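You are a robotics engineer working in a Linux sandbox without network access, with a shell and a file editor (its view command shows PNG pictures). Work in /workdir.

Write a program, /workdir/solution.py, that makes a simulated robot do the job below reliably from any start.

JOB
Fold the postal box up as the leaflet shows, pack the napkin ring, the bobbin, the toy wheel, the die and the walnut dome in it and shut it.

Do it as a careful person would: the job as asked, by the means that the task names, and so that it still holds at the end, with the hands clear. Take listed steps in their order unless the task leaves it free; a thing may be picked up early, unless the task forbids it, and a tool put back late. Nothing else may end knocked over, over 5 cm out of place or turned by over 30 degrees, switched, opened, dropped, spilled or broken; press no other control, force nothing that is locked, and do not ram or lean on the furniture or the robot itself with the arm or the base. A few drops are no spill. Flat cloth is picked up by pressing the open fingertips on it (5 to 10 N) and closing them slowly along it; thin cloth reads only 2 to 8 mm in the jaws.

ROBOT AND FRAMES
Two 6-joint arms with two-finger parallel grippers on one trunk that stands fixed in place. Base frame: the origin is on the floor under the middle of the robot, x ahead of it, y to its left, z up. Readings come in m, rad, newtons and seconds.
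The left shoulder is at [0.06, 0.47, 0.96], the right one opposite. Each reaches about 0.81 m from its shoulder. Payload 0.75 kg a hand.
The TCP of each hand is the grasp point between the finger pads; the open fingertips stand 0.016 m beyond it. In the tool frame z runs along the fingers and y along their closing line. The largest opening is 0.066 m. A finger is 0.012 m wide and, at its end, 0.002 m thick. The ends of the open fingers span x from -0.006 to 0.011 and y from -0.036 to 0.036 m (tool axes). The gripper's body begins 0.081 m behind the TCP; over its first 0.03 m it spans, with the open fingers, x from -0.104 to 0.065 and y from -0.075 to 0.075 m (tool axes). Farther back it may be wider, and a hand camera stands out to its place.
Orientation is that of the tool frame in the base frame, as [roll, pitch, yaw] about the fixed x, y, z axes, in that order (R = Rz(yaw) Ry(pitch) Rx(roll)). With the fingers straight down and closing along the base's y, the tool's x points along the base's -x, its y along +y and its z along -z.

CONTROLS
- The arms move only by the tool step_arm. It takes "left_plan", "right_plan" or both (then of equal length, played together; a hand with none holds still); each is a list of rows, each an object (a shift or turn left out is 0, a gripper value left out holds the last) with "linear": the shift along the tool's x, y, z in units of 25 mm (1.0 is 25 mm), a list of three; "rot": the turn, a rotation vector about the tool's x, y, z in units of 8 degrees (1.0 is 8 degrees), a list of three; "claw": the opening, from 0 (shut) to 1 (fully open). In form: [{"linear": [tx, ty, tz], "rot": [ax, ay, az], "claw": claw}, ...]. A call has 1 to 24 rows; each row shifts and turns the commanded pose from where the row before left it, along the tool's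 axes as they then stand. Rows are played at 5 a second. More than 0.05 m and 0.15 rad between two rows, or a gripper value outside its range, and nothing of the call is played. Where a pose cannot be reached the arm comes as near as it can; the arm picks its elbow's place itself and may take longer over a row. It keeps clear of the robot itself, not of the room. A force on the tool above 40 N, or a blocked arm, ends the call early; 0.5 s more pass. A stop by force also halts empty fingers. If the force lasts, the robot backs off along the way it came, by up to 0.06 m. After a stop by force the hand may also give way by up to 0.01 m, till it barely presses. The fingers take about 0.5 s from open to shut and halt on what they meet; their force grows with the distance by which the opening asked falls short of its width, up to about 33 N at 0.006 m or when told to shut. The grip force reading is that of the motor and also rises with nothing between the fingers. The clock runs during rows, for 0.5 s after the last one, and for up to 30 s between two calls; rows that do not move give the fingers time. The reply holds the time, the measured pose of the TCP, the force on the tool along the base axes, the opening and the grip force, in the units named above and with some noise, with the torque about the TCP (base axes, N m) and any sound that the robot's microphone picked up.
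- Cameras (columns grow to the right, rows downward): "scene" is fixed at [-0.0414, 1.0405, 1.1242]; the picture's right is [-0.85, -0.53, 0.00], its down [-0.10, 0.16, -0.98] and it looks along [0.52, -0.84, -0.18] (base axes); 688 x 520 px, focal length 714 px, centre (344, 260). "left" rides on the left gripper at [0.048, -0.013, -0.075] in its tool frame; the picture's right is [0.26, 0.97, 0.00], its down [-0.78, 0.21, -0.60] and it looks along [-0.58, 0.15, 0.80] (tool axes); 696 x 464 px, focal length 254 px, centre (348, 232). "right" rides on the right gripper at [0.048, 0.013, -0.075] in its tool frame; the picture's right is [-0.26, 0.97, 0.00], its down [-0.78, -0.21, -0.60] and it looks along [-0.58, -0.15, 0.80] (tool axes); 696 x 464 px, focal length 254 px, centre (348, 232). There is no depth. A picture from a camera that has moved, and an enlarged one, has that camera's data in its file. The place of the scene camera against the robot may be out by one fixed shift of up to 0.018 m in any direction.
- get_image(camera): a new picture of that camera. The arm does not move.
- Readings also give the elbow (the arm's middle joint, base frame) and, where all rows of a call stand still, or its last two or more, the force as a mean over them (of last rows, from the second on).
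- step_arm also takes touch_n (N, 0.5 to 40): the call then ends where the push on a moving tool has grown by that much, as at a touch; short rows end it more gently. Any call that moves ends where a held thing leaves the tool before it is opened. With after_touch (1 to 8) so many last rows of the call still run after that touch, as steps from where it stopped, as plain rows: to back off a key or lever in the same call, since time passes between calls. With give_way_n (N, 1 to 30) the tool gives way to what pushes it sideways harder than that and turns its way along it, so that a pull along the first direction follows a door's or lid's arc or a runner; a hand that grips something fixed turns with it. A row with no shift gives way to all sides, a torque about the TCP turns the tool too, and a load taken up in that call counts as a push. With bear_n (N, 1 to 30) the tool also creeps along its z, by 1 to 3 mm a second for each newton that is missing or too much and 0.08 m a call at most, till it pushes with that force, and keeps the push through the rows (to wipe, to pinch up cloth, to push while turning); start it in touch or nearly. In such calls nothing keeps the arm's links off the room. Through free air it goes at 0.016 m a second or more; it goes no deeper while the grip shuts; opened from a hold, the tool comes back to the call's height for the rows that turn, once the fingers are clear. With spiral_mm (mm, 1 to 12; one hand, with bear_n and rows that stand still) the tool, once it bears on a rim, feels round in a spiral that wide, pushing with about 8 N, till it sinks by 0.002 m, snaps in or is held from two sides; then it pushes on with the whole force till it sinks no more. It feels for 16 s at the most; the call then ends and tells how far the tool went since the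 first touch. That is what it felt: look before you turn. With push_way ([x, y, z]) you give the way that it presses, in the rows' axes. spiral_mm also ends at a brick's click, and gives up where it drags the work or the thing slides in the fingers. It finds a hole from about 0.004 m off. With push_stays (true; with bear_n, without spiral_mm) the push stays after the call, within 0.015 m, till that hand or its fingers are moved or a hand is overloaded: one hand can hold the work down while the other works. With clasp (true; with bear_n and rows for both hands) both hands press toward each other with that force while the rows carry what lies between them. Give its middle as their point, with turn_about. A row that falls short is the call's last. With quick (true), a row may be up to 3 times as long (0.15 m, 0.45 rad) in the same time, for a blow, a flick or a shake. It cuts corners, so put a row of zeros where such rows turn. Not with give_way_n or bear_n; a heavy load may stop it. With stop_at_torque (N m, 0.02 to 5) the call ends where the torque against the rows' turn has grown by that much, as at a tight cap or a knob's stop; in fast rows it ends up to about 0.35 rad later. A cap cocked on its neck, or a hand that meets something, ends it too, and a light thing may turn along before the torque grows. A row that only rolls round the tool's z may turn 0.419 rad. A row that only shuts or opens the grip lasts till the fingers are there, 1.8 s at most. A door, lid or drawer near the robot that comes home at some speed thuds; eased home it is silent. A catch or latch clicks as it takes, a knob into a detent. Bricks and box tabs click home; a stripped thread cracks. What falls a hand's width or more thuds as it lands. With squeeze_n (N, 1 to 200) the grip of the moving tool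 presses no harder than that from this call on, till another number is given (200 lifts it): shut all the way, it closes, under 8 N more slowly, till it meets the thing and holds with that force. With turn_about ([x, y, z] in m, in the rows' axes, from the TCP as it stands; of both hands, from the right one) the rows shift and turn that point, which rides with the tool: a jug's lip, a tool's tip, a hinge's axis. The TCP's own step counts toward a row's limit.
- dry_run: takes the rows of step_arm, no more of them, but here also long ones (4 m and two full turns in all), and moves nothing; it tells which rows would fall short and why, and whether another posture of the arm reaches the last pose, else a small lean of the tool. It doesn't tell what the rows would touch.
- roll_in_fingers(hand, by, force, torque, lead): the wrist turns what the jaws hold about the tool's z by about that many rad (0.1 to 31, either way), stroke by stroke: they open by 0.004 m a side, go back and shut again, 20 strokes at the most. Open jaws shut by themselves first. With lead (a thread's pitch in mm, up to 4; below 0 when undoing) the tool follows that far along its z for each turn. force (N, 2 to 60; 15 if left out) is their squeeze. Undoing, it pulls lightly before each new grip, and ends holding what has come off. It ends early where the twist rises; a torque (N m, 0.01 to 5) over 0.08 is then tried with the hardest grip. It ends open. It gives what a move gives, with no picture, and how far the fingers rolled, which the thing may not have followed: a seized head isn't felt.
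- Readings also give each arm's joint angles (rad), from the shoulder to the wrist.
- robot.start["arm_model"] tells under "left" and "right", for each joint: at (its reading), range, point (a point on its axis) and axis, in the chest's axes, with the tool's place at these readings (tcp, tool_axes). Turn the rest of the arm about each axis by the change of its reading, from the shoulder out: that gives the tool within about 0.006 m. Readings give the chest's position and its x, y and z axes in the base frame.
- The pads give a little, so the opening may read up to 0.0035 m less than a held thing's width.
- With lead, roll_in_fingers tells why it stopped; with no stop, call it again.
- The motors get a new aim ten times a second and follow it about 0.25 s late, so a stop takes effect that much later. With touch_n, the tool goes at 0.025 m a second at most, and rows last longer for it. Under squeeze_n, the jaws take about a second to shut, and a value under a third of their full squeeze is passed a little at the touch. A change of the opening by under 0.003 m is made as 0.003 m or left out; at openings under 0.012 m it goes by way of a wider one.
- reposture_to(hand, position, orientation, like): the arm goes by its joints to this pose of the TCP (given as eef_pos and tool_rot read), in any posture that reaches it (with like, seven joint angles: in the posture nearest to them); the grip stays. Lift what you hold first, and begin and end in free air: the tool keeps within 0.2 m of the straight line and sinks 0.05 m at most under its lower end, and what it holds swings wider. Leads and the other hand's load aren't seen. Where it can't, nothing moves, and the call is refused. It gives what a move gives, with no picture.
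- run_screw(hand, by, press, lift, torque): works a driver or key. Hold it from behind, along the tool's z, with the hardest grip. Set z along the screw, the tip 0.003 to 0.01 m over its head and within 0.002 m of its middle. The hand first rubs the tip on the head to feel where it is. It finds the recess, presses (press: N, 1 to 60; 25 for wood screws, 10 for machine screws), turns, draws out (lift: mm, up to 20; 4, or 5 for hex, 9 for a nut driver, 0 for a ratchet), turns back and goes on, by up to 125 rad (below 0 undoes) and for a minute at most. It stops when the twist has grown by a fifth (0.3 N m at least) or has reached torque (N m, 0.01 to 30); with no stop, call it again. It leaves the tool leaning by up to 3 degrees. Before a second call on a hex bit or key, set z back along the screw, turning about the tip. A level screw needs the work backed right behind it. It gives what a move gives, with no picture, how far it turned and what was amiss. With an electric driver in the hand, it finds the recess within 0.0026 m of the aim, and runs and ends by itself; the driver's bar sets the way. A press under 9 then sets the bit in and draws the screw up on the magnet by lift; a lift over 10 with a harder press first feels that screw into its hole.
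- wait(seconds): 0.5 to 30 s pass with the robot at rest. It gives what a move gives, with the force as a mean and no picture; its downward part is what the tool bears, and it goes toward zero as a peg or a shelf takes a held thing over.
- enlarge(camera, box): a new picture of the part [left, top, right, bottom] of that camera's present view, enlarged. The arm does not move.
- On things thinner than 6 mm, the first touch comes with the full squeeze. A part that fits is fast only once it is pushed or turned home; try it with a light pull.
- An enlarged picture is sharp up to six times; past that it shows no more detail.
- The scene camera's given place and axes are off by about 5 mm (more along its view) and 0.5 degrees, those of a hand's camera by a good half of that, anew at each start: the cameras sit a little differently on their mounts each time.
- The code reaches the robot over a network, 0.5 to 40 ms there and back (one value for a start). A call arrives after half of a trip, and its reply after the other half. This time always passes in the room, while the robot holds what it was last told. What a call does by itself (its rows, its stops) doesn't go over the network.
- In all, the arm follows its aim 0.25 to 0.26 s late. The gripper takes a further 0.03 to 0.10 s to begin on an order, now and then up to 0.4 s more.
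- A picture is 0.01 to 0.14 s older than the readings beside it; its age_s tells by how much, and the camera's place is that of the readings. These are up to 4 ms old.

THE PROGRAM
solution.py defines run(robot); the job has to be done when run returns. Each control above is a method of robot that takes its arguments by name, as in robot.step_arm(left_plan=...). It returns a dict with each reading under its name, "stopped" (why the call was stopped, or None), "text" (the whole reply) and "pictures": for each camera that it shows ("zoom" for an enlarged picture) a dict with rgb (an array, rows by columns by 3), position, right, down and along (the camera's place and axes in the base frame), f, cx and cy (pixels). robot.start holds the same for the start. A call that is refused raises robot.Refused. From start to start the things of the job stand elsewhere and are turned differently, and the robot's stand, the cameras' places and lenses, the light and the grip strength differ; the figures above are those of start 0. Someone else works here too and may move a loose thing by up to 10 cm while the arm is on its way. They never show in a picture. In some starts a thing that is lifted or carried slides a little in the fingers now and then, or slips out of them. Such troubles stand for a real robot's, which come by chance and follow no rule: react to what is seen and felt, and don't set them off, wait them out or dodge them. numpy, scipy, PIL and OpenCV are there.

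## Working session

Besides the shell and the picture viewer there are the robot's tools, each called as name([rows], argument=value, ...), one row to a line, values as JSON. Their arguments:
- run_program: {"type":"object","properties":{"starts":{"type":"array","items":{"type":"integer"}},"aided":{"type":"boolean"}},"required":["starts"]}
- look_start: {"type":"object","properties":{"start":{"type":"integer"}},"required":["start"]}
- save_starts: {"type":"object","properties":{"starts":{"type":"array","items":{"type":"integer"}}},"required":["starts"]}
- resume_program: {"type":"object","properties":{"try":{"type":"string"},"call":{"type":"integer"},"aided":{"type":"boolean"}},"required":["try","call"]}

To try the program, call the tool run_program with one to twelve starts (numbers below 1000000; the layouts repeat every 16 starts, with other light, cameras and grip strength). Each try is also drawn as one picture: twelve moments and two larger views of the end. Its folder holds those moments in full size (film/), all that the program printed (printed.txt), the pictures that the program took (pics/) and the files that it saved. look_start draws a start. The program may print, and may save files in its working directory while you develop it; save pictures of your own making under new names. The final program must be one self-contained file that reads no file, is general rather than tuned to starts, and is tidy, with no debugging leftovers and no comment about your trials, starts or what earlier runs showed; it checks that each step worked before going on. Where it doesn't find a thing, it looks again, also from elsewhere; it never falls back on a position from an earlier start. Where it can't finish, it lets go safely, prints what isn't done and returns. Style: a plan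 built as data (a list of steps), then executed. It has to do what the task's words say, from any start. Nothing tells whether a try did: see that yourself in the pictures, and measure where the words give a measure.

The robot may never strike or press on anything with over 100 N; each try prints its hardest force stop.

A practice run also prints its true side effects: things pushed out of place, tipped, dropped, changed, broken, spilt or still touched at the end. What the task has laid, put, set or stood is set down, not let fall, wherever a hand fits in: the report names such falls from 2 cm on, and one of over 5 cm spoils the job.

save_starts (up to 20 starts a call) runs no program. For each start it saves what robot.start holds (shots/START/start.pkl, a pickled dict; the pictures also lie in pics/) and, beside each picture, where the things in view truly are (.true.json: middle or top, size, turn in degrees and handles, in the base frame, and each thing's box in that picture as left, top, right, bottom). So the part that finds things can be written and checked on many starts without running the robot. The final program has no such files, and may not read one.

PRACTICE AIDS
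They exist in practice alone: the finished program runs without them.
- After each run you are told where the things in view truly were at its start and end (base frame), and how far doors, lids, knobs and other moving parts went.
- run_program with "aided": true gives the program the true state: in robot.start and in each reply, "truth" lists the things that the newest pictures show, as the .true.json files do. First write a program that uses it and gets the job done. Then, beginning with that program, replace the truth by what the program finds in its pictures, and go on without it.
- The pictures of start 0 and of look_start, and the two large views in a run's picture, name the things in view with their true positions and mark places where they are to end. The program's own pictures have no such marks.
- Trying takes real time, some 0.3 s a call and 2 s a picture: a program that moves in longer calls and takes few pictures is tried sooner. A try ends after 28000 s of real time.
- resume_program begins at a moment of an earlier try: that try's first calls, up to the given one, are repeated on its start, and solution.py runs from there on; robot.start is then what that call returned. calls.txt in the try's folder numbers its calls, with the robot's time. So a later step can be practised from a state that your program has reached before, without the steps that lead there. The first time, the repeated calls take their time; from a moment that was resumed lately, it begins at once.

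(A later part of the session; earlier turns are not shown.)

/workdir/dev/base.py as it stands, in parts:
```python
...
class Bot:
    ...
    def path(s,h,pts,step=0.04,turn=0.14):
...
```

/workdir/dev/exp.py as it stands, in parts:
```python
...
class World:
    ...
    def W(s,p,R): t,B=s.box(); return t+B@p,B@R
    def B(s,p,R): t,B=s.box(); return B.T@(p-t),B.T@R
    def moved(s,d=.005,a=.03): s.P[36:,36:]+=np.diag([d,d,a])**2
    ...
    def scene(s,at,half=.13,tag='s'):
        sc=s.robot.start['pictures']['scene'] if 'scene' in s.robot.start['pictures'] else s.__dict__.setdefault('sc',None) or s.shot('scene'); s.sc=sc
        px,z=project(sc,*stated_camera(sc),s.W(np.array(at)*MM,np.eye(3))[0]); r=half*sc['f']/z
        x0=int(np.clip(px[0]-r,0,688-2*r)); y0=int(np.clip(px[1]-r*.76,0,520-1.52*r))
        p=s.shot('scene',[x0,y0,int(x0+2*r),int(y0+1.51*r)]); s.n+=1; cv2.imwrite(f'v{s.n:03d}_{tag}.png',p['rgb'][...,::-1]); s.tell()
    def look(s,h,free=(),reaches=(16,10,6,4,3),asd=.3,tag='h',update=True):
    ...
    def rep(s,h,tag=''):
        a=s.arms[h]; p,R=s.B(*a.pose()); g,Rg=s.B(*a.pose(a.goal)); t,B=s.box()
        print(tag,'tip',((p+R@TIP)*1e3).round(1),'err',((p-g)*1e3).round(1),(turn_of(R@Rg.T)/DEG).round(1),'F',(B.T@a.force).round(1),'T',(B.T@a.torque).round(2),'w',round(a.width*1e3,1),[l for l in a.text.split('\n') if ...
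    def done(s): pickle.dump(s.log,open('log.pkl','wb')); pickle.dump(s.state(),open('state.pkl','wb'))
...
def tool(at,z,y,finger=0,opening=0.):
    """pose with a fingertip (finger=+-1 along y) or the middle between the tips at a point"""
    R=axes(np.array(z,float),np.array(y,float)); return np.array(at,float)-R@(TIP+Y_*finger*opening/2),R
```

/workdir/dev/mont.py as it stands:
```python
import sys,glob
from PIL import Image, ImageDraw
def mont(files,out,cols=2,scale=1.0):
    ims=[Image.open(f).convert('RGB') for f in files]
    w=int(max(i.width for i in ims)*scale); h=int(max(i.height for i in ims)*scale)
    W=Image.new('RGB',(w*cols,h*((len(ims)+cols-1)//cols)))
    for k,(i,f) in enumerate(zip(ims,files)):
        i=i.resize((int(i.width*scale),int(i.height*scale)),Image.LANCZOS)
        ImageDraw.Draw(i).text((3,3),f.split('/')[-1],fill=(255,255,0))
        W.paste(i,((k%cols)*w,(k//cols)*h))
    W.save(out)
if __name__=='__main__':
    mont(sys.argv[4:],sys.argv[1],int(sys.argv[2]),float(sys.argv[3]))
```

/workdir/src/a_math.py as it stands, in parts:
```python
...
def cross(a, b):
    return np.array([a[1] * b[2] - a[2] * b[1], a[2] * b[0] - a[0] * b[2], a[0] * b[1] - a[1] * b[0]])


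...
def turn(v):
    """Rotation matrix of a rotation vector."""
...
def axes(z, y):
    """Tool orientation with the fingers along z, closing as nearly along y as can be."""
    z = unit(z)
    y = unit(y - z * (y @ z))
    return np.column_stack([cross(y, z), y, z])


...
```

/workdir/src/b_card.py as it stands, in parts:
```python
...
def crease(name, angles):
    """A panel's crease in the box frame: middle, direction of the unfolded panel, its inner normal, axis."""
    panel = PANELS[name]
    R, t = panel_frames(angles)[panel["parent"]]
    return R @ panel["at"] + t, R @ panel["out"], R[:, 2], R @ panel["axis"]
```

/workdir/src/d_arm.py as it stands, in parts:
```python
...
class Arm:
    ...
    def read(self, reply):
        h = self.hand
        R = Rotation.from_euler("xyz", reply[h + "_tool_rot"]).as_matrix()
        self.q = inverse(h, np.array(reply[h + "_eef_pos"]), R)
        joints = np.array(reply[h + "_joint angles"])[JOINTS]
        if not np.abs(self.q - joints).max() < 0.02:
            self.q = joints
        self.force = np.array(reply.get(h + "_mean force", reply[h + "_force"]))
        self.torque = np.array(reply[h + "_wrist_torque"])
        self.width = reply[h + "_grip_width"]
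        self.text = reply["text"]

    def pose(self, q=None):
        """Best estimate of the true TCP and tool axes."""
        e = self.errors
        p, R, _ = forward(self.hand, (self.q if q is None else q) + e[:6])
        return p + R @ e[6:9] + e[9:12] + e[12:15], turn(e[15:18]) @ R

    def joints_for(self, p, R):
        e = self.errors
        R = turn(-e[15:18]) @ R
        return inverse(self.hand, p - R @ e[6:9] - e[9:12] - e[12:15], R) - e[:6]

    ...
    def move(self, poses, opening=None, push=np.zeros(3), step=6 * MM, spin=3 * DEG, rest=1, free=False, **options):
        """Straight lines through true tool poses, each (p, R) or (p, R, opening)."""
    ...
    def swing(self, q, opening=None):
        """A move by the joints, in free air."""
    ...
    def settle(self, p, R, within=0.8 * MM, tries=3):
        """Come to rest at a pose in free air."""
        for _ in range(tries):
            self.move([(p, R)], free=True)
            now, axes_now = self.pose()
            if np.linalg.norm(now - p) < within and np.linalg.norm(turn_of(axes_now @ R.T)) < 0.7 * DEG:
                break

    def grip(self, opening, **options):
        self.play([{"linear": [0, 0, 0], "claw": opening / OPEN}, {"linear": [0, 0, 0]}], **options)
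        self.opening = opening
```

View /workdir/start0/pics/000_scene.png

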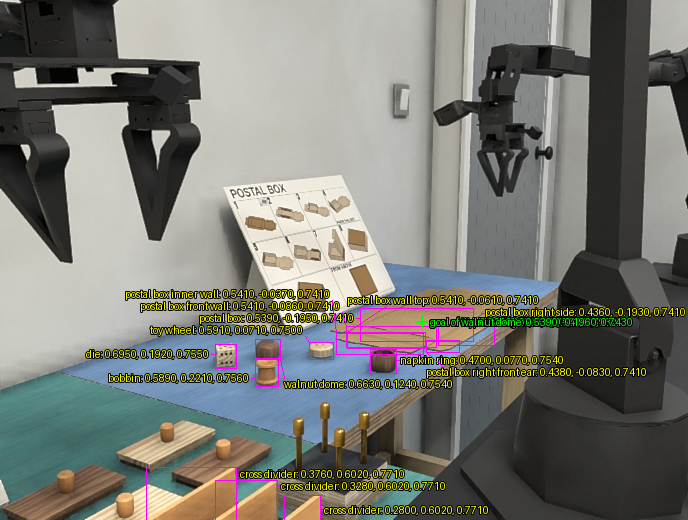

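```bash
cd /workdir; cat runs/008_start14/out.txt; ls runs/008_start14 runs/008_start14/*/ | head -80; cat runs/008_start14/calls.txt | head -60; ls pics shots/14 shots/14/pics 2>/dev/null
```

```text
left mount [ 45.8 -13.8 -76.3] 0.9791666666666666
right mount [ 51.9  12.2 -77.7] 1.0
 tip [-49.9  -2.3 162.9] err [-0.  -2.2  2.9] [-0.3 -0.5 -0.1] F [-2.6  7.4 -0.9] T [-0.11 -0.04 -0.03] w 66.0 []
  look 1 275 0.99 dx [ 1.7  1.2 -2.6] [-1.5 -0.2  1.5] box [ 0.5328 -0.1966] -174.9 {}
    TRUE {} [([0.531, -0.196, 0.741], -175.0, 0)]
 tip [-118.4   32.4  119.4] err [ 1.5  2.4 -0.7] [ 0.2 -0.4  0. ] F [ 0.6 -5.4 -0.9] T [0.1  0.01 0.08] w 66.0 []
  look 2 245 1.0 dx [-0.1  1.8  0.7] [-0.3  0.1 -0.1] box [ 0.5332 -0.1964] -174.4 {}
    TRUE {} [([0.531, -0.196, 0.741], -175.0, 0)]
 tip [-199.5   31.3   98.1] err [ 0.5  1.2 -1.9] [ 0.3 -0.2  0. ] F [ 0.7 -1.4  1.8] T [ 0.13 -0.02  0.02] w 66.0 []
  look 3 143 1.0 dx [ 0.2 -0.5  0.5] [-0.1 -0.   0. ] box [ 0.5333 -0.1964] -174.6 {}
    TRUE {} [([0.531, -0.196, 0.741], -175.0, 0)]
 tip [-199.8   49.    80. ] err [ 0.2 -0.9  0. ] [-0.3  0.1 -0.2] F [-0.2  6.6 -0.1] T [-0.11  0.   -0.02] w 66.0 []
  look 4 89 1.0 dx [0.  0.2 0.6] [0.1 0.  0. ] box [ 0.5332 -0.1964] -174.6 {}
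    TRUE {} [([0.531, -0.196, 0.741], -175.0, 0)]
[ 0.12  0.05  0.13 -0.24 -1.69 -1.76] [ 0.3 -0.   0.1 -1.6  0.3  0.6 -0.1 -0.   0.4]
above tip [-225.1   85.1    8.3] err [-0.1  2.  -2. ] [0.4 0.1 0.2] F [0.6 1.3 1.7] T [ 0.1  -0.01 -0.06] w 66.0 []
  look 5 68 0.99 dx [-0.1 -0.4  0.1] [-0.  0. -0.] box [ 0.5333 -0.1964] -174.7 {}
    TRUE {} [([0.531, -0.196, 0.741], -175.0, 0)]
near tip [-225.4   81.3    2.2] err [-0.4 -1.6  0.9] [-0.4 -0.1 -0.1] F [0.1 1.2 1. ] T [0.11 0.04 0.05] w 66.0 []
press tip [-225.6   82.5    0.3] err [-0.7 -0.3  0.5] [-0.2 -0.1 -0.1] F [1.  2.2 6.1] T [ 0.13 -0.   -0.01] w 66.0 []
press tip [-225.6   82.7    0.3] err [-0.6 -0.2  0.5] [-0.2 -0.1 -0.1] F [1.5 1.3 9.6] T [ 0.21 -0.01 -0.06] w 65.8 []
    TRUE {} [([0.531, -0.196, 0.741], -175.0, 0)]
pinch 63 -3 tip [-225.6   80.9   -0.1] err [-0.6  0.1  0.1] [ 0.4  0.  -0.1] F [-0.3  9.5 11.9] T [-0.1   0.03 -0.01] w 62.8 []
    TRUE {} [([0.532, -0.195, 0.741], -175.0, 0)]
pinch 60 -2 tip [-225.6   79.9    0. ] err [-0.7 -1.7 -0.4] [ 0.1 -0.  -0.1] F [0.6 6.5 7.9] T [-0.27 -0.03  0.  ] w 59.6 []
    TRUE {} [([0.532, -0.196, 0.742], -175.0, 0)]
pinch 57 2 tip [-225.5   79.5    2. ] err [-0.5 -2.9 -0.5] [-0.4 -0.  -0.1] F [0.5 5.1 5. ] T [-0.23  0.01  0.04] w 56.6 []
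    TRUE {'right lid wing': 1} [([0.532, -0.195, 0.742], -175.0, 0)]
pinch 54 8 tip [-225.9   78.9    4.7] err [-0.9 -4.1 -0.6] [-0.7  0.   0. ] F [0.2 4.  4.7] T [-0.22 -0.02  0.05] w 53.6 []
    TRUE {'right lid wing': 1} [([0.532, -0.196, 0.742], -175.0, 0)]
pinch 51 15 tip [-226.1   77.6    7.8] err [-1.1 -5.5 -0.3] [-0.9  0.1 -0.1] F [0.4 3.4 5.7] T [-0.26 -0.05  0.06] w 50.4 []
    TRUE {'right lid wing': 1} [([0.532, -0.196, 0.742], -175.0, 0)]
pinch 48 22 tip [-226.1   76.3   10. ] err [-1.  -6.8 -0.3] [-1.7  0.3 -0.1] F [0.5 3.4 7.4] T [-0.25 -0.03  0.  ] w 47.1 []
    TRUE {'right lid wing': 1} [([0.532, -0.196, 0.742], -175.0, 0)]
pinch 45 30 tip [-226.5   74.5   12.2] err [-1.4 -8.1 -0.3] [-1.9  0.4 -0.1] F [0.9 2.3 8.8] T [-0.31 -0.13 -0.06] w 43.7 []
    TRUE {'right lid wing': 1} [([0.531, -0.196, 0.742], -175.0, 0)]
pinch 42 38 tip [-226.4   72.7   14.6] err [-1.2 -9.3  0.6] [-2.4  0.6 -0.1] F [-0.   3.  10.7] T [-0.31 -0.1  -0.05] w 43.2 []
    TRUE {'right lid wing': 1} [([0.531, -0.196, 0.742], -175.0, 0)]
    TRUE {'right lid wing': 1} [([0.535, -0.196, 0.742], -175.0, 0)]
    TRUE {'right lid wing': 1} [([0.535, -0.196, 0.742], -175.0, 0)]
runs/008_start14:
calls.txt
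film
film.png
log.pkl
out.txt
pics
printed.txt
solution.py
state.pkl
v001_h.png
v002_h.png
v003_h.png
v004_h.png
v005_h.png
v006_s.png
v007_s.png
v008_s.png
v009_s.png
v010_s.png
v011_s.png
v012_s.png
v013_s.png
v014_s.png
v015_s.png
v016_s.png

runs/008_start14/film/:
00_0s.png
01_5s.png
02_5s.png
03_11s.png
04_16s.png
05_22s.png
06_22s.png
07_27s.png
08_32s.png
09_46s.png
10_46s.png
11_46s.png

runs/008_start14/pics/:
000_left.json
000_left.png
000_right.json
000_right.png
000_scene.json
000_scene.png
002_right.json
002_right.png
005_right.json
005_right.png
007_right.json
007_right.png
010_right.json
010_right.png
016_right.json
016_right.png
020_zoom.json
020_zoom.png
023_zoom.json
023_zoom.png
025_zoom.json
025_zoom.png
027_zoom.json
027_zoom.png
029_zoom.json
029_zoom.png
032_zoom.json
032_zoom.png
034_zoom.json
034_zoom.png
036_zoom.json
036_zoom.png
038_zoom.json
038_zoom.png
042_zoom.json
042_zoom.png
045_zoom.json
045_zoom.png
1 2.2 s step_arm
2 2.2 s get_image
3 5.4 s step_arm
4 5.4 s get_image
5 8.2 s step_arm
6 8.3 s get_image
7 10.8 s step_arm
8 10.9 s get_image
9 14.4 s step_arm
10 15.4 s step_arm
11 16.3 s step_arm
12 17.2 s step_arm
13 17.3 s get_image
14 19.1 s step_arm
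15 20.0 s step_arm
16 20.9 s step_arm
17 20.9 s enlarge
18 21.7 s step_arm
19 21.7 s enlarge
20 22.5 s step_arm
21 22.5 s enlarge
22 23.6 s step_arm
23 23.6 s enlarge
24 25.2 s step_arm
25 25.2 s enlarge
26 26.9 s step_arm
27 26.9 s enlarge
28 28.2 s step_arm
29 28.2 s enlarge
30 29.9 s step_arm
31 29.9 s enlarge
32 31.1 s step_arm
33 31.1 s enlarge
34 32.2 s step_arm
35 35.0 s step_arm
36 35.0 s enlarge
37 45.6 s wait
38 45.6 s enlarge
pics:
a.png
b.png
sc0.png
sc1.png
sc2.png
sc3.png

shots/14:
pics
start.pkl

shots/14/pics:
000_left.json
000_left.png
000_left.true.json
000_right.json
000_right.png
000_right.true.json
000_scene.json
000_scene.png
000_scene.true.json
```

```bash
cd /workdir/runs/008_start14; python ../../dev/mont.py /workdir/pics/a.png 3 0.6 v006_s.png v008_s.png v009_s.png v010_s.png v011_s.png v014_s.png; python - <<'E'
import json
t=json.load(open('/workdir/shots/14/pics/000_scene.true.json'))
for x in (t if isinstance(t,list) else t['things']): print(x)
E
```

```text
{'name': 'postal box', 'centre': [0.531, -0.196, 0.741], 'size': [0.163, 0.173, 0.003], 'yaw': -175.0, 'tilt': 0, 'foot_top_z': [0.74, 0.743], 'box': [295, 289, 395, 334]}
{'name': 'napkin ring', 'centre': [0.456, 0.033, 0.754], 'size': [0.042, 0.042, 0.028], 'yaw': -90.0, 'tilt': 0, 'foot_top_z': [0.74, 0.768], 'box': [263, 271, 280, 288]}
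{'name': 'postal box inside', 'top': [0.531, -0.197, 0.743], 'size': [0.136, 0.136], 'yaw': -175.0}
{'name': 'bobbin', 'centre': [0.549, 0.169, 0.756], 'size': [0.034, 0.034, 0.032], 'yaw': -86.0, 'tilt': 0, 'foot_top_z': [0.74, 0.772], 'box': [273, 248, 285, 263]}
{'name': 'toy wheel', 'centre': [0.604, 0.059, 0.75], 'size': [0.041, 0.041, 0.02], 'yaw': -82.0, 'tilt': 0, 'foot_top_z': [0.74, 0.76], 'box': [309, 261, 325, 272]}
{'name': 'die', 'centre': [0.572, 0.23, 0.755], 'size': [0.03, 0.03, 0.03], 'yaw': -72.0, 'tilt': 0, 'foot_top_z': [0.74, 0.77], 'box': [269, 240, 283, 254]}
{'name': 'walnut dome', 'centre': [0.642, 0.137, 0.754], 'size': [0.04, 0.04, 0.028], 'yaw': -84.0, 'tilt': 0, 'foot_top_z': [0.74, 0.768], 'box': [307, 247, 322, 260]}
{'name': 'postal box right side', 'centre': [0.428, -0.205, 0.741], 'moves': 'turns', 'axis': [-0.09, 1.0, 0.0], 'pivot': [0.449, -0.203, 0.741], 'now': 0.0, 'shut_open': [90.0, 0.0], 'box': [280, 307, 338, 339]}
{'name': 'postal box right front ear', 'centre': [0.418, -0.095, 0.741], 'handles': [[0.421, -0.074, 0.741]], 'moves': 'turns', 'axis': [1.0, 0.09, 0.0], 'pivot': [0.42, -0.122, 0.741], 'now': -0.0, 'shut_open': [90.0, 0.0], 'box': [272, 299, 294, 312]}
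{'name': 'postal box right back ear', 'centre': [0.438, -0.312, 0.741], 'handles': [[0.443, -0.33, 0.741]], 'moves': 'turns', 'axis': [-1.0, -0.09, 0.0], 'pivot': [0.435, -0.288, 0.741], 'now': 0.0, 'shut_open': [90.0, 0.0], 'box': [324, 333, 352, 347]}
{'name': 'postal box front wall', 'centre': [0.521, -0.088, 0.741], 'moves': 'turns', 'axis': [1.0, 0.09, 0.0], 'pivot': [0.523, -0.109, 0.741], 'now': -0.0, 'shut_open': [90.0, 0.0], 'box': [284, 284, 349, 307]}
{'name': 'postal box wall top', 'centre': [0.519, -0.063, 0.741], 'moves': 'turns', 'axis': [1.0, 0.09, 0.0], 'pivot': [0.519, -0.067, 0.741], 'now': 0.0, 'shut_open': [90.0, 0.0], 'box': [284, 283, 338, 300]}
{'name': 'postal box inner wall', 'centre': [0.517, -0.039, 0.741], 'handles': [[0.516, -0.026, 0.741]], 'moves': 'turns', 'axis': [1.0, 0.09, 0.0], 'pivot': [0.519, -0.06, 0.741], 'now': 0.0, 'shut_open': [90.0, 0.0], 'box': [276, 278, 336, 299]}
{'name': 'postal box back wall', 'centre': [0.54, -0.304, 0.741], 'moves': 'turns', 'axis': [-1.0, -0.09, 0.0], 'pivot': [0.538, -0.282, 0.741], 'now': -0.0, 'shut_open': [90.0, 0.0], 'box': [339, 313, 409, 341]}
{'name': 'brass corner pin', 'centre': [0.347, 0.433, 0.788], 'size': [0.011, 0.011, 0.085], 'yaw': -90.0, 'tilt': 0, 'foot_top_z': [0.746, 0.831], 'box': [170, 216, 175, 235]}
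{'name': 'brass corner pin', 'centre': [0.299, 0.433, 0.788], 'size': [0.011, 0.011, 0.085], 'yaw': -90.0, 'tilt': 0, 'foot_top_z': [0.746, 0.831], 'box': [154, 219, 158, 238]}
```

View /workdir/pics/a.png

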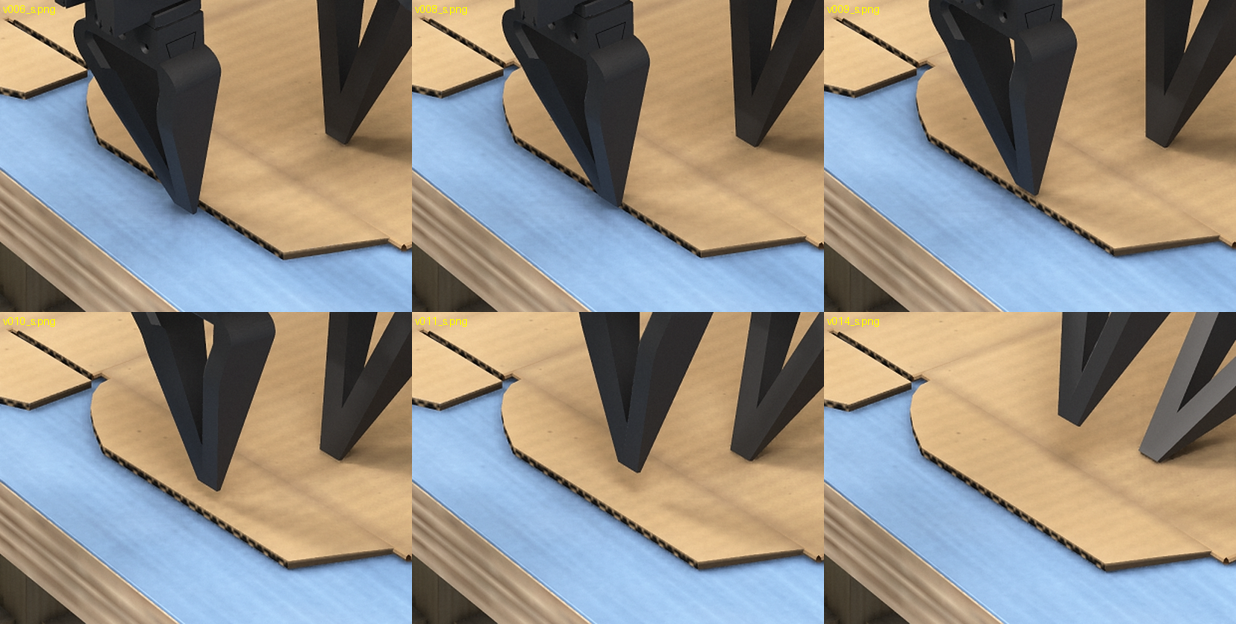

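```bash
cd /workdir; python - <<'E'
import re
s=open('src/d_arm.py').read()
s=s.replace('''        self.text = reply["text"]''','''        self.squeeze = reply[h + "_finger_force"]
        self.text = reply["text"]''')
open('src/d_arm.py','w').write(s)
s=open('dev/exp.py').read()
s=s.replace("'w',round(a.width*1e3,1),","'w',round(a.width*1e3,1),a.squeeze,")
open('dev/exp.py','w').write(s)
E
cat > solution.py <<'E'
import sys; sys.path.insert(0,'/workdir/dev')
from exp import *
def run(robot):
    w=World(robot); a=w.arms['right']; h='right'
    try:
        for at,z,y in (((-.05,0,.16),(0,0,-1),(1,0,0)),((-.12,.03,.12),(.3,-.3,-1),(1,-1,0)),((-.2,0.03,.1),(0,-.3,-1),(0,-1,0)),((-.2,0.05,.08),(0,.3,-1),(0,-1,0))):
            a.swing(a.joints_for(*w.W(*tool(at,z,y)))); w.look(h,reaches=(32,32,24,16,10,6,4,3))
        def P(v,z,tilt,o): 
            T=turn(X_*tilt*DEG); return (*w.W(*tool((-.225,v*MM,z*MM),T@-UP,T@-Y_,1,o*MM)),o*MM)
        a.move([P(50,15,-3,66)],free=True); a.settle(*P(50,12,-3,66)[:2]); w.rep(h,'above'); w.look(h)
        a.move([P(50,3,-3,66)],step=2*MM); w.rep(h,'near')
        a.move([P(50,1.5,-3,66)],push=-UP*12); w.rep(h,'press')
        for v,o,t in ((50,62,-3),(52,58,-3),(56,54,-3),(58,51,0),(60,48,4),(62,45,9),(64,42,16),(66,39,25),(68,36,35)):
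            a.move([P(v,1.5,t,o)],push=-UP*12,rest=0); w.rep(h,f'pinch {v} {o} {t}'); w.scene((-225,90,10),.07)
        a.move([P(66,6,35,44)]); w.scene((-225,90,10),.07)
        p,R=a.pose(); a.move([(p-R[:,2]*.05,R)]); w.scene((-225,90,10),.07)
        robot.wait(seconds=10); w.scene((-225,90,10),.07)
    finally: w.done()
E
```

```text
(no output)
```

run_program(starts=[14], aided=true)

```text
start 14: the program ran to its end; ended at 47 s after 39 calls; force stops 0; side effects: none; picture: runs/009_start14/film.png
truly, at the start (base frame, m): postal box middle [0.531, -0.196, 0.741], turned -175.0 degrees; napkin ring middle [0.456, 0.033, 0.754], turned -90.0 degrees; postal box inside top [0.531, -0.197, 0.743], turned -175.0 degrees; bobbin middle [0.549, 0.169, 0.756], turned -86.0 degrees; toy wheel middle [0.604, 0.059, 0.75], turned -82.0 degrees; die middle [0.572, 0.23, 0.755], turned -72.0 degrees; walnut dome middle [0.642, 0.137, 0.754], turned -84.0 degrees; postal box right side middle [0.428, -0.205, 0.741], turned to 0.0 degrees (shut 90.0, open 0.0); postal box right front ear middle [0.418, -0.095, 0.741], turned to -0.0 degrees (shut 90.0, open 0.0); postal box right back ear middle [0.438, -0.312, 0.741], turned to 0.0 degrees (shut 90.0, open 0.0); postal box front wall middle [0.521, -0.088, 0.741], turned to -0.0 degrees (shut 90.0, open 0.0); postal box wall top middle [0.519, -0.063, 0.741], turned to 0.0 degrees (shut 90.0, open 0.0); postal box inner wall middle [0.517, -0.039, 0.741], turned to 0.0 degrees (shut 90.0, open 0.0); postal box back wall middle [0.54, -0.304, 0.741], turned to -0.0 degrees (shut 90.0, open 0.0); brass corner pin middle [0.347, 0.433, 0.788], turned -90.0 degrees; brass corner pin middle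 [0.299, 0.433, 0.788], turned -90.0 degrees
truly, at the end (base frame, m): postal box middle [0.531, -0.196, 0.742], turned -175.0 degrees; napkin ring middle [0.456, 0.033, 0.754], turned -90.0 degrees; postal box inside top [0.531, -0.198, 0.743], turned -175.0 degrees; bobbin middle [0.549, 0.169, 0.756], turned -86.0 degrees; toy wheel middle [0.604, 0.059, 0.75], turned -82.0 degrees; die middle [0.572, 0.23, 0.755], turned -72.0 degrees; walnut dome middle [0.642, 0.137, 0.754], turned -84.0 degrees; postal box lid middle [0.549, -0.406, 0.741], turned to 0.0 degrees (shut 90.0, open 0.0); postal box right lid wing middle [0.456, -0.417, 0.742], turned to 0.2 degrees (shut 90.0, open 0.0); postal box lid flap middle [0.557, -0.505, 0.742], turned to 0.2 degrees (shut 90.0, open 0.0); postal box back wall middle [0.54, -0.304, 0.742], turned to -0.1 degrees (shut 90.0, open 0.0); postal box left lid wing middle [0.642, -0.401, 0.742], turned to 0.1 degrees (shut 90.0, open 0.0); postal box right back ear middle [0.438, -0.312, 0.742], turned to 0.0 degrees (shut 90.0, open 0.0); postal box left back ear middle [0.643, -0.294, 0.742], turned to -0.0 degrees (shut 90.0, open 0.0); postal box right side middle [0.428, -0.205, 0.742], turned to 0.0 degrees (shut 90.0, open 0.0); postal box left side middle [0.634, -0.187, 0.742], turned to -0.0 degrees (shut 90.0, open 0.0)
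truly, parts that move: postal box right side turns from 90 (shut) to 0 (open) degrees: 0 at the start, 0 to 0 on the way, 0 at the end; postal box right front ear turns from 90 (shut) to 0 (open) degrees: -0 at the start, -0 to -0 on the way, -0 at the end; postal box right back ear turns from 90 (shut) to 0 (open) degrees: 0 at the start, 0 to 0 on the way, 0 at the end; postal box front wall turns from 90 (shut) to 0 (open) degrees: -0 at the start, -0 to -0 on the way, -0 at the end; postal box wall top turns from 90 (shut) to 0 (open) degrees: 0 at the start, 0 to 0 on the way, 0 at the end; postal box inner wall turns from 90 (shut) to 0 (open) degrees: 0 at the start, 0 to 0 on the way, 0 at the end; postal box back wall turns from 90 (shut) to 0 (open) degrees: -0 at the start, -0.1 to -0 on the way, -0.1 at the end; postal box left side turns from 90 (shut) to 0 (open) degrees: 0 at the start, 0 to 0 on the way, -0 at the end
```

```bash
cd /workdir/runs/009_start14; tail -n 28 out.txt | cut -c1-170; python ../../dev/mont.py /workdir/pics/a.png 3 0.6 v007_s.png v008_s.png v009_s.png v010_s.png v011_s.png v012_s.png
```

```text
  look 4 89 1.0 dx [-0.   0.1  0.5] [0. 0. 0.] box [ 0.5332 -0.1965] -174.6 {}
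    TRUE {} [([0.531, -0.196, 0.741], -175.0, 0)]
above tip [-226.1   85.8    8.4] err [-1.1  2.8 -1.9] [0.3 0.  0. ] F [0.5 3.5 1.5] T [-0.1  -0.01 -0.05] w 66.0 0.0 []
  look 5 68 1.0 dx [-0.1 -0.4  0.1] [-0.  0. -0.] box [ 0.5332 -0.1965] -174.6 {}
    TRUE {} [([0.531, -0.196, 0.741], -175.0, 0)]
near tip [-226.1   85.1    0.4] err [-1.1  1.9 -0.9] [ 0.7  0.  -0.2] F [-0.2  3.9  1. ] T [ 0.11 -0.    0.02] w 66.0 0.0 []
press tip [-226.3   84.7   -0.2] err [-1.3  1.6  0.1] [ 0.5 -0.  -0.2] F [ 1.   0.7 14.4] T [ 0.43 -0.06  0.  ] w 65.8 0.1 []
pinch 50 62 -3 tip [-226.1   82.3   -0.1] err [-1.   1.1 -0. ] [ 1.   0.1 -0.2] F [ 0.1  7.  13.5] T [-0.18 -0.03  0.01] w 61.2 0.1 []
    TRUE {} [([0.531, -0.196, 0.742], -175.0, 0)]
pinch 52 58 -3 tip [-226.    81.8   -0.1] err [-1.   0.6 -0.1] [ 0.9  0.1 -0.2] F [-1.1  8.3 12. ] T [-0.34 -0.02  0.01] w 59.8 5.6 []
    TRUE {} [([0.531, -0.196, 0.742], -175.0, 0)]
pinch 56 54 -3 tip [-225.9   82.6   -0.3] err [-0.9 -0.4 -0.3] [ 0.2  0.1 -0.2] F [-0.1 -5.   2.8] T [ 0.06 -0.05 -0.01] w 54.5 2.7 []
    TRUE {} [([0.532, -0.195, 0.742], -175.0, 0)]
pinch 58 51 0 tip [-226.2   82.6    1.1] err [-1.1 -0.9 -0.4] [ 0.2  0.2 -0.1] F [-0.4  6.6 11.1] T [-0.32 -0.02  0.02] w 51.3 0.0 []
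    TRUE {} [([0.532, -0.195, 0.742], -175.0, 0)]
pinch 60 48 4 tip [-226.3   81.3    2.8] err [-1.3 -2.6 -0.4] [-0.   0.2 -0.2] F [-0.6  5.5 10.6] T [-0.36 -0.06 -0.02] w 47.8 0.1 []
    TRUE {} [([0.532, -0.195, 0.742], -175.0, 0)]
pinch 62 45 9 tip [-226.5   80.3    4.8] err [-1.5 -3.8 -0.2] [-0.4  0.2 -0.2] F [-0.7  3.3  9.3] T [-0.33 -0.04 -0.01] w 44.6 0.0 []
    TRUE {} [([0.532, -0.196, 0.742], -175.0, 0)]
pinch 64 42 16 tip [-226.4   78.3    6.9] err [-1.3 -5.6 -0.3] [-0.9  0.3 -0.1] F [ 0.4  4.  11.2] T [-0.3  -0.05 -0.03] w 41.2 0.1 []
    TRUE {} [([0.531, -0.196, 0.742], -175.0, 0)]
pinch 66 39 25 tip [-226.7   76.1    9.1] err [-1.6 -7.2 -0.5] [-1.5  0.4 -0.1] F [ 0.1  3.2 11.7] T [-0.3  -0.13 -0.06] w 37.3 0.0 []
    TRUE {} [([0.531, -0.196, 0.742], -175.0, 0)]
pinch 68 36 35 tip [-226.7   74.1   11.6] err [-1.5 -8.1  0.1] [-2.2  0.7 -0. ] F [-1.   5.  15.1] T [-0.26 -0.11 -0.04] w 36.6 0.2 []
    TRUE {} [([0.531, -0.196, 0.742], -175.0, 0)]
    TRUE {} [([0.531, -0.196, 0.742], -175.0, 0)]
    TRUE {} [([0.531, -0.196, 0.742], -175.0, 0)]
    TRUE {} [([0.531, -0.196, 0.742], -175.0, 0)]
```

View /workdir/pics/a.png

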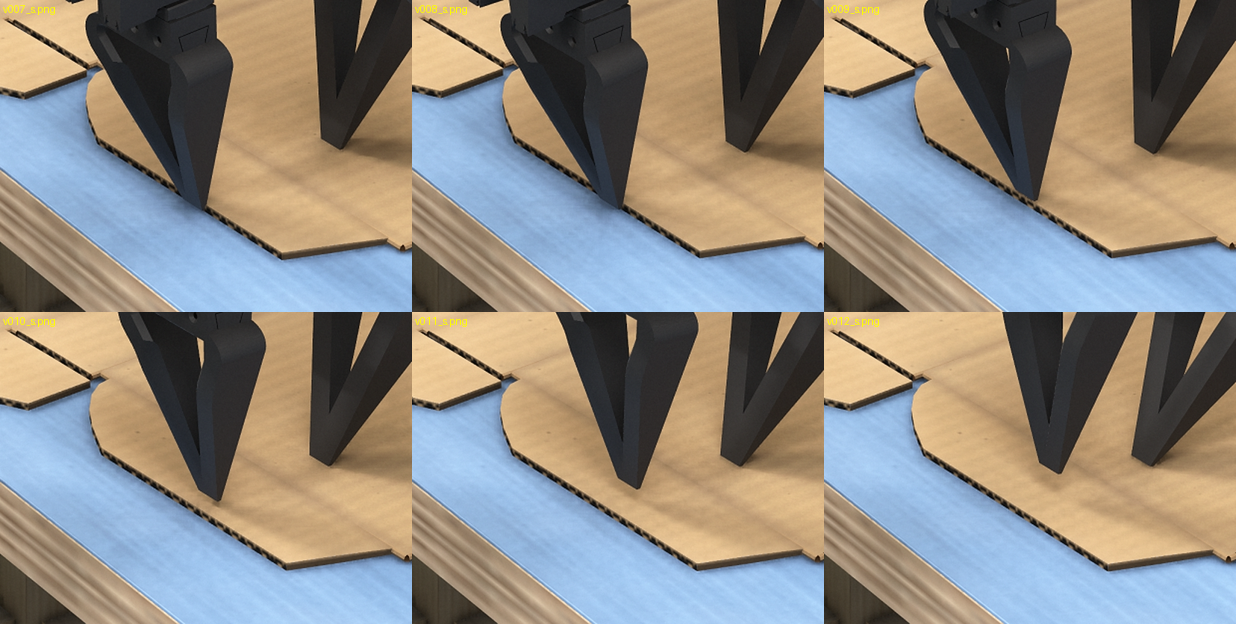

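```bash
cd /workdir; cat > solution.py <<'E'
import sys; sys.path.insert(0,'/workdir/dev')
from exp import *
def run(robot):
    w=World(robot); a=w.arms['right']; h='right'
    try:
        for at,z,y in (((-.05,0,.16),(0,0,-1),(1,0,0)),((-.12,.03,.12),(.3,-.3,-1),(1,-1,0)),((-.2,0.03,.1),(0,-.3,-1),(0,-1,0)),((-.2,0.05,.08),(0,.3,-1),(0,-1,0))):
            a.swing(a.joints_for(*w.W(*tool(at,z,y)))); w.look(h,reaches=(32,32,24,16,10,6,4,3))
        def P(v,z,tilt,o): 
            T=turn(X_*tilt*DEG); return w.W(*tool((-.225,v*MM,z*MM),T@-UP,T@-Y_,1,o*MM))
        a.move([P(48,15,-5,66)],free=True); a.settle(*P(48,12,-5,66)); w.rep(h,'above'); w.look(h)
        a.move([P(48,5,-5,66)],step=2*MM); w.rep(h,'near')
        a.move([P(48,3.5,-5,66)],push=-UP*20); w.rep(h,'press'); w.scene((-225,110,8),.04)
        a.grip(0,squeeze_n=8); w.rep(h,'squeeze'); w.scene((-225,110,8),.04)
        for t in (-4,-3,-2,-1,0,2,4,8,14,22):
            p,R=w.B(*a.pose()); v=(p+R@(TIP+Y_*a.width/2))[1]/MM
            a.move([P(v,max(1.5,-1.5+a.width/MM*np.sin(-t*DEG)),t,a.width/MM)],push=-UP*20,rest=0); w.rep(h,f'pinch {v:.1f} {t}'); w.scene((-225,110,8),.04)
        p,R=a.pose(); a.move([(p-R[:,2]*.05,R)]); w.scene((-225,90,10),.07)
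    finally: w.done()
E
```

```text
(no output)
```

run_program(starts=[14], aided=true)

```text
start 14: the program ran to its end; ended at 39 s after 40 calls; force stops 0; side effects: none; picture: runs/010_start14/film.png
truly, at the start (base frame, m): postal box middle [0.531, -0.196, 0.741], turned -175.0 degrees; napkin ring middle [0.456, 0.033, 0.754], turned -90.0 degrees; postal box inside top [0.531, -0.197, 0.743], turned -175.0 degrees; bobbin middle [0.549, 0.169, 0.756], turned -86.0 degrees; toy wheel middle [0.604, 0.059, 0.75], turned -82.0 degrees; die middle [0.572, 0.23, 0.755], turned -72.0 degrees; walnut dome middle [0.642, 0.137, 0.754], turned -84.0 degrees; postal box right side middle [0.428, -0.205, 0.741], turned to 0.0 degrees (shut 90.0, open 0.0); postal box right front ear middle [0.418, -0.095, 0.741], turned to -0.0 degrees (shut 90.0, open 0.0); postal box right back ear middle [0.438, -0.312, 0.741], turned to 0.0 degrees (shut 90.0, open 0.0); postal box front wall middle [0.521, -0.088, 0.741], turned to -0.0 degrees (shut 90.0, open 0.0); postal box wall top middle [0.519, -0.063, 0.741], turned to 0.0 degrees (shut 90.0, open 0.0); postal box inner wall middle [0.517, -0.039, 0.741], turned to 0.0 degrees (shut 90.0, open 0.0); postal box back wall middle [0.54, -0.304, 0.741], turned to -0.0 degrees (shut 90.0, open 0.0); brass corner pin middle [0.347, 0.433, 0.788], turned -90.0 degrees; brass corner pin middle [0.299, 0.433, 0.788], turned -90.0 degrees
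truly, at the end (base frame, m): postal box middle [0.531, -0.197, 0.742], turned -175.0 degrees; napkin ring middle [0.456, 0.033, 0.754], turned -90.0 degrees; postal box inside top [0.531, -0.198, 0.743], turned -175.0 degrees; bobbin middle [0.549, 0.169, 0.756], turned -86.0 degrees; toy wheel middle [0.604, 0.059, 0.75], turned -82.0 degrees; die middle [0.572, 0.23, 0.755], turned -72.0 degrees; walnut dome middle [0.642, 0.137, 0.754], turned -84.0 degrees; postal box right lid wing middle [0.455, -0.418, 0.743], turned to 6.7 degrees (shut 90.0, open 0.0); postal box lid middle [0.548, -0.407, 0.741], turned to 0.1 degrees (shut 90.0, open 0.0); postal box lid flap middle [0.556, -0.505, 0.742], turned to 0.2 degrees (shut 90.0, open 0.0); postal box right back ear middle [0.437, -0.312, 0.742], turned to 0.0 degrees (shut 90.0, open 0.0); postal box back wall middle [0.54, -0.304, 0.742], turned to -0.1 degrees (shut 90.0, open 0.0); postal box left lid wing middle [0.642, -0.402, 0.742], turned to 0.0 degrees (shut 90.0, open 0.0); postal box left back ear middle [0.642, -0.295, 0.742], turned to -0.0 degrees (shut 90.0, open 0.0); postal box right side middle [0.428, -0.205, 0.742], turned to 0.0 degrees (shut 90.0, open 0.0); postal box left side middle [0.633, -0.188, 0.742], turned to -0.0 degrees (shut 90.0, open 0.0)
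truly, parts that move: postal box right side turns from 90 (shut) to 0 (open) degrees: 0 at the start, 0 to 0 on the way, 0 at the end; postal box right front ear turns from 90 (shut) to 0 (open) degrees: -0 at the start, -0 to -0 on the way, -0 at the end; postal box right back ear turns from 90 (shut) to 0 (open) degrees: 0 at the start, 0 to 0 on the way, 0 at the end; postal box front wall turns from 90 (shut) to 0 (open) degrees: -0 at the start, -0 to -0 on the way, -0 at the end; postal box wall top turns from 90 (shut) to 0 (open) degrees: 0 at the start, 0 to 0 on the way, 0 at the end; postal box inner wall turns from 90 (shut) to 0 (open) degrees: 0 at the start, 0 to 0 on the way, 0 at the end; postal box back wall turns from 90 (shut) to 0 (open) degrees: -0 at the start, -0.1 to -0 on the way, -0.1 at the end; postal box left side turns from 90 (shut) to 0 (open) degrees: 0 at the start, 0 to 0 on the way, -0 at the end
```

```bash
cd /workdir/runs/010_start14; tail -n 28 out.txt | cut -c1-170; python ../../dev/mont.py /workdir/pics/a.png 3 0.6 v006_s.png v007_s.png v009_s.png v011_s.png v013_s.png v015_s.png
```

```text
  look 5 68 1.0 dx [-0.2 -0.2  0.4] [-0.  0.  0.] box [ 0.5332 -0.1964] -174.7 {}
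    TRUE {} [([0.531, -0.196, 0.741], -175.0, 0)]
near tip [-225.5   83.8    1.3] err [-0.5  2.8 -0.8] [ 0.7 -0.   0. ] F [0.5 2.5 1.7] T [0.12 0.03 0.05] w 66.0 0.1 []
press tip [-225.7   83.5    1. ] err [-0.7  2.5  0.4] [ 0.6 -0.   0. ] F [-0.7 -0.7 24.1] T [0.87 0.02 0.01] w 65.8 0.1 []
    TRUE {} [([0.531, -0.196, 0.741], -175.0, 0)]
squeeze tip [-225.9   90.1   -0.1] err [-1.   8.7 -0.7] [ 1.9 -0.2 -0. ] F [-0.2  8.4 34. ] T [ 0.97 -0.04 -0.04] w 51.5 6.2 []
    TRUE {} [([0.53, -0.196, 0.742], -175.0, 0)]
pinch 64.4 -4 tip [-225.6   94.     0. ] err [-0.6  3.7 -0.2] [ 0.6 -0.2 -0.1] F [-0.4 -3.9  7.9] T [-0.25  0.01  0.  ] w 43.7 7.5 []
    TRUE {} [([0.529, -0.197, 0.742], -176.0, 0)]
pinch 72.1 -3 tip [-225.6   98.1    0.7] err [-0.7  3.9  0.4] [ 0.7 -0.1 -0.1] F [ 2.1 -1.4  5.6] T [-0.24 -0.01  0.03] w 36.8 5.3 []
    TRUE {'right lid wing': 2} [([0.528, -0.197, 0.742], -176.0, 0)]
pinch 79.7 -2 tip [-225.7   99.3    0.7] err [-0.8  1.2 -0.2] [ 0.1 -0.1 -0.2] F [ 0.7 -4.6  7. ] T [-0.39 -0.02 -0.06] w 37.0 4.8 []
    TRUE {'right lid wing': 2} [([0.528, -0.197, 0.742], -176.0, 0)]
pinch 80.8 -1 tip [-225.7  100.2    1.1] err [-0.7  0.7 -0. ] [ 0.5  0.  -0.2] F [-0.8  6.5 18.5] T [-0.47 -0.03  0.02] w 36.1 8.0 []
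    TRUE {'right lid wing': 3} [([0.527, -0.197, 0.742], -176.0, 0)]
pinch 82.1 0 tip [-225.7  100.2    1.4] err [-0.8  0.1 -0.1] [-0.  -0.  -0.2] F [-0.7  4.5 16.5] T [-0.47 -0.02  0.  ] w 36.1 8.2 []
    TRUE {'right lid wing': 4} [([0.527, -0.197, 0.742], -176.0, 0)]
pinch 82.2 2 tip [-225.6  100.1    2.1] err [-0.7 -0.1 -0.1] [ 0.2 -0.  -0.2] F [-0.1  7.3 19.4] T [-0.47 -0.07 -0.05] w 35.9 7.6 []
    TRUE {'right lid wing': 6} [([0.527, -0.197, 0.742], -176.0, 0)]
pinch 82.2 4 tip [-226.   100.1    2.4] err [-1.   0.1 -0.3] [-0.2  0.  -0.2] F [-0.2  6.5 18.7] T [-0.51 -0.08 -0.04] w 35.9 8.0 []
    TRUE {'right lid wing': 8} [([0.527, -0.197, 0.742], -176.0, 0)]
pinch 82.2 8 tip [-226.    99.7    3.6] err [-1.  -0.2 -0.3] [-0.2  0.  -0.1] F [-1.   9.8 19.7] T [-0.53 -0.08 -0.06] w 35.7 6.4 []
    TRUE {'right lid wing': 12} [([0.527, -0.197, 0.742], -176.0, 0)]
pinch 82.0 14 tip [-226.2   98.6    5.4] err [-1.1 -0.6 -0.4] [-0.4  0.3 -0.1] F [-0.  14.  22.1] T [-0.48 -0.13  0.  ] w 35.4 6.0 []
    TRUE {'right lid wing': 18} [([0.528, -0.197, 0.742], -176.0, 0)]
pinch 81.4 22 tip [-226.4   94.2    7.7] err [-1.4 -3.3 -0.4] [-1.   0.1  0.2] F [-0.2 15.  24.8] T [-0.37 -0.13  0.  ] w 35.0 4.7 []
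    TRUE {'right lid wing': 26} [([0.53, -0.197, 0.742], -175.0, 0)]
    TRUE {'right lid wing': 7} [([0.531, -0.197, 0.742], -175.0, 0)]
```

View /workdir/pics/a.png

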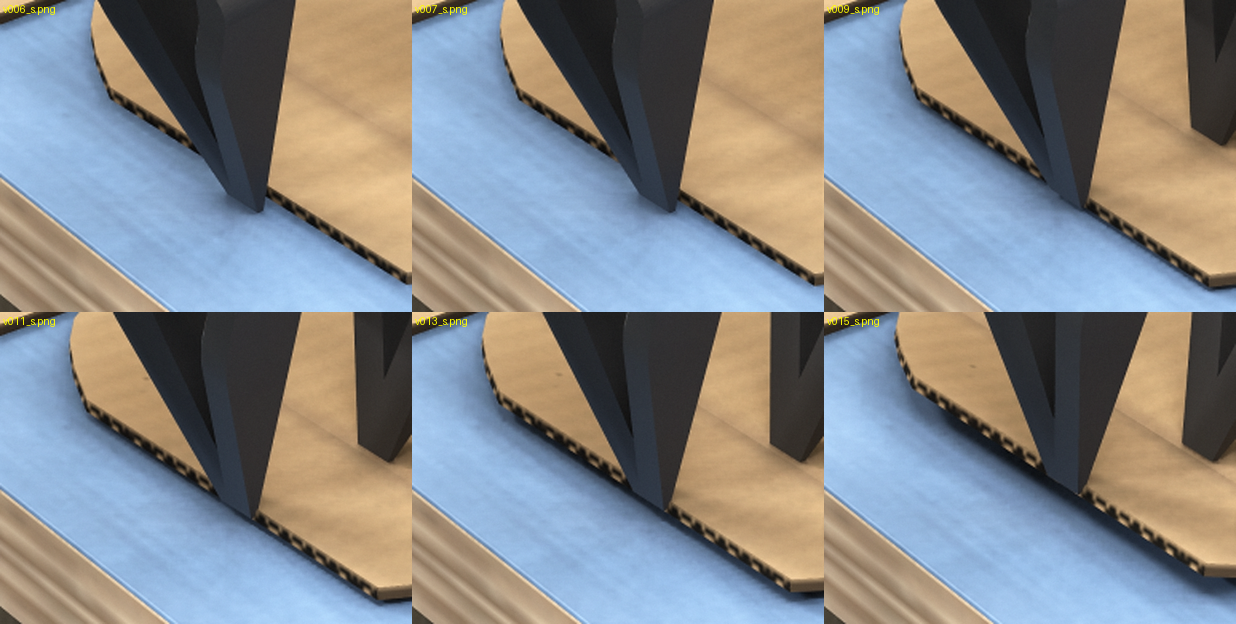

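```bash
cd /workdir; cat > dev/prim.py <<'E'
from exp import *
def at_crease(name,ang,along,tilt,lean=0,flip=1):
    """origin on crease, tool axes, (out, up) directions; flip=+1: tool y points outward"""
    at,out,up,axis=crease(name,ang); T=turn(axis*tilt*DEG)
    R=axes(T@-up,flip*(T@out))@turn(Y_*lean*DEG)
    return at+axis*along*MM,R,out,up
def pinch(w,h,name,L,along,d=15,end=45,flip=1,lean=0,P=20,S=8,see=None):
    a=w.arms[h]; o0=min(66,L+d+5)
    def pose(tilt,o,v,z):
        at,R,out,up=at_crease(name,w.ang,along,tilt,lean,flip)
        return w.W(at+(out*v+up*z)*MM-R@(TIP-Y_*flip*o*MM/2),R)
    t0=-np.arcsin(3.3/o0)/DEG
    a.swing(a.joints_for(*pose(t0,o0,-d,70)),o0*MM); w.look(h)
    a.move([pose(t0,o0,-d,15)],free=True); a.settle(*pose(t0,o0,-d,12)); w.look(h)
    a.move([pose(t0,o0,-d,3)],step=2*MM); w.rep(h,'near')
    a.move([pose(t0,o0,-d,1.5)],push=-UP*P); w.rep(h,'press')
    a.grip(0,squeeze_n=S); w.rep(h,'squeeze')
    if see: w.scene(*see)
    at,_,out,up=at_crease(name,w.ang,along,0)
    for ts in ((-1,2),(6,12),(20,28),(35,end)):
        p,R=w.B(*a.pose()); o=a.width/MM; v=(p+R@(TIP-Y_*flip*a.width/2)-at)@out/MM
        a.move([pose(t,o,v,1.5+max(0,2.6*np.sin(t*DEG))) for t in ts],push=-UP*P,rest=0); w.rep(h,f'pinch {v:.1f} {ts[-1]}')
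        if see: w.scene(*see)
    o=a.width/MM; a.move([pose(end,o,v,3.5)]); a.grip((o+14)*MM,squeeze_n=200); p,R=a.pose(); a.move([(p+UP*.05,R)]); w.moved(.004,.01)
def facefold(w,h,name,along,t0,t1,s=12,o=50,flip=1,lean=0,see=None,hold=0):
    a=w.arms[h]
    def pose(tilt,s):
        at,R,out,up=at_crease(name,w.ang,along,tilt,lean,flip); dirn=turn(cross(out,up)*tilt*DEG)@up
        return w.W(at+dirn*s*MM-R@TIP,R)
    a.swing(a.joints_for(*pose(t0,70)),o*MM); w.look(h,free=[name],asd=.5,reaches=(32,24,16,10,6,4,3))
    a.move([pose(t0,s)],free=True); w.rep(h,'straddle')
    if see: w.scene(*see)
    a.grip(0,squeeze_n=15); w.rep(h,'grip')
    if see: w.scene(*see)
    a.move([pose(t,s) for t in np.linspace(t0,t1,12)]); w.rep(h,'turned')
    if see: w.scene(*see)
    if hold: w.robot.wait(seconds=hold)
    a.grip(.03,squeeze_n=200); a.move([pose(t1,s),pose(t1*.4,60)]); w.moved(.004,.01); w.ang[name]=(t1+70)*DEG
    if see: w.scene(*see)
E
cat > solution.py <<'E'
import sys; sys.path.insert(0,'/workdir/dev')
from prim import *
def run(robot):
    w=World(robot); a=w.arms['right']; h='right'
    try:
        for at,z,y in (((-.05,0,.16),(0,0,-1),(1,0,0)),((-.12,.03,.12),(.3,-.3,-1),(1,-1,0)),((-.2,0.03,.1),(0,-.3,-1),(0,-1,0)),((-.2,0.05,.08),(0,.3,-1),(0,-1,0))):
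            a.swing(a.joints_for(*w.W(*tool(at,z,y)))); w.look(h,reaches=(32,32,24,16,10,6,4,3))
        n='right lid wing'; see=((-225,80,20),.07)
        pinch(w,h,n,35,-14,flip=-1,see=see); w.scene(*see); w.ang[n]=w.now['postal box '+n]['now']*DEG
        facefold(w,h,n,-14,-25,25,flip=-1,see=see)
        robot.wait(seconds=10); w.scene(*see)
        n='right side'; see=((0,80,20),.09)
        pinch(w,h,n,43,0,flip=-1,see=see); w.scene(*see); w.ang[n]=w.now['postal box '+n]['now']*DEG
        facefold(w,h,n,0,-25,25,s=15,o=60,flip=-1,see=see,hold=10)
        robot.wait(seconds=10); w.scene(*see)
    finally: w.done()
E
```

```text
(no output)
```

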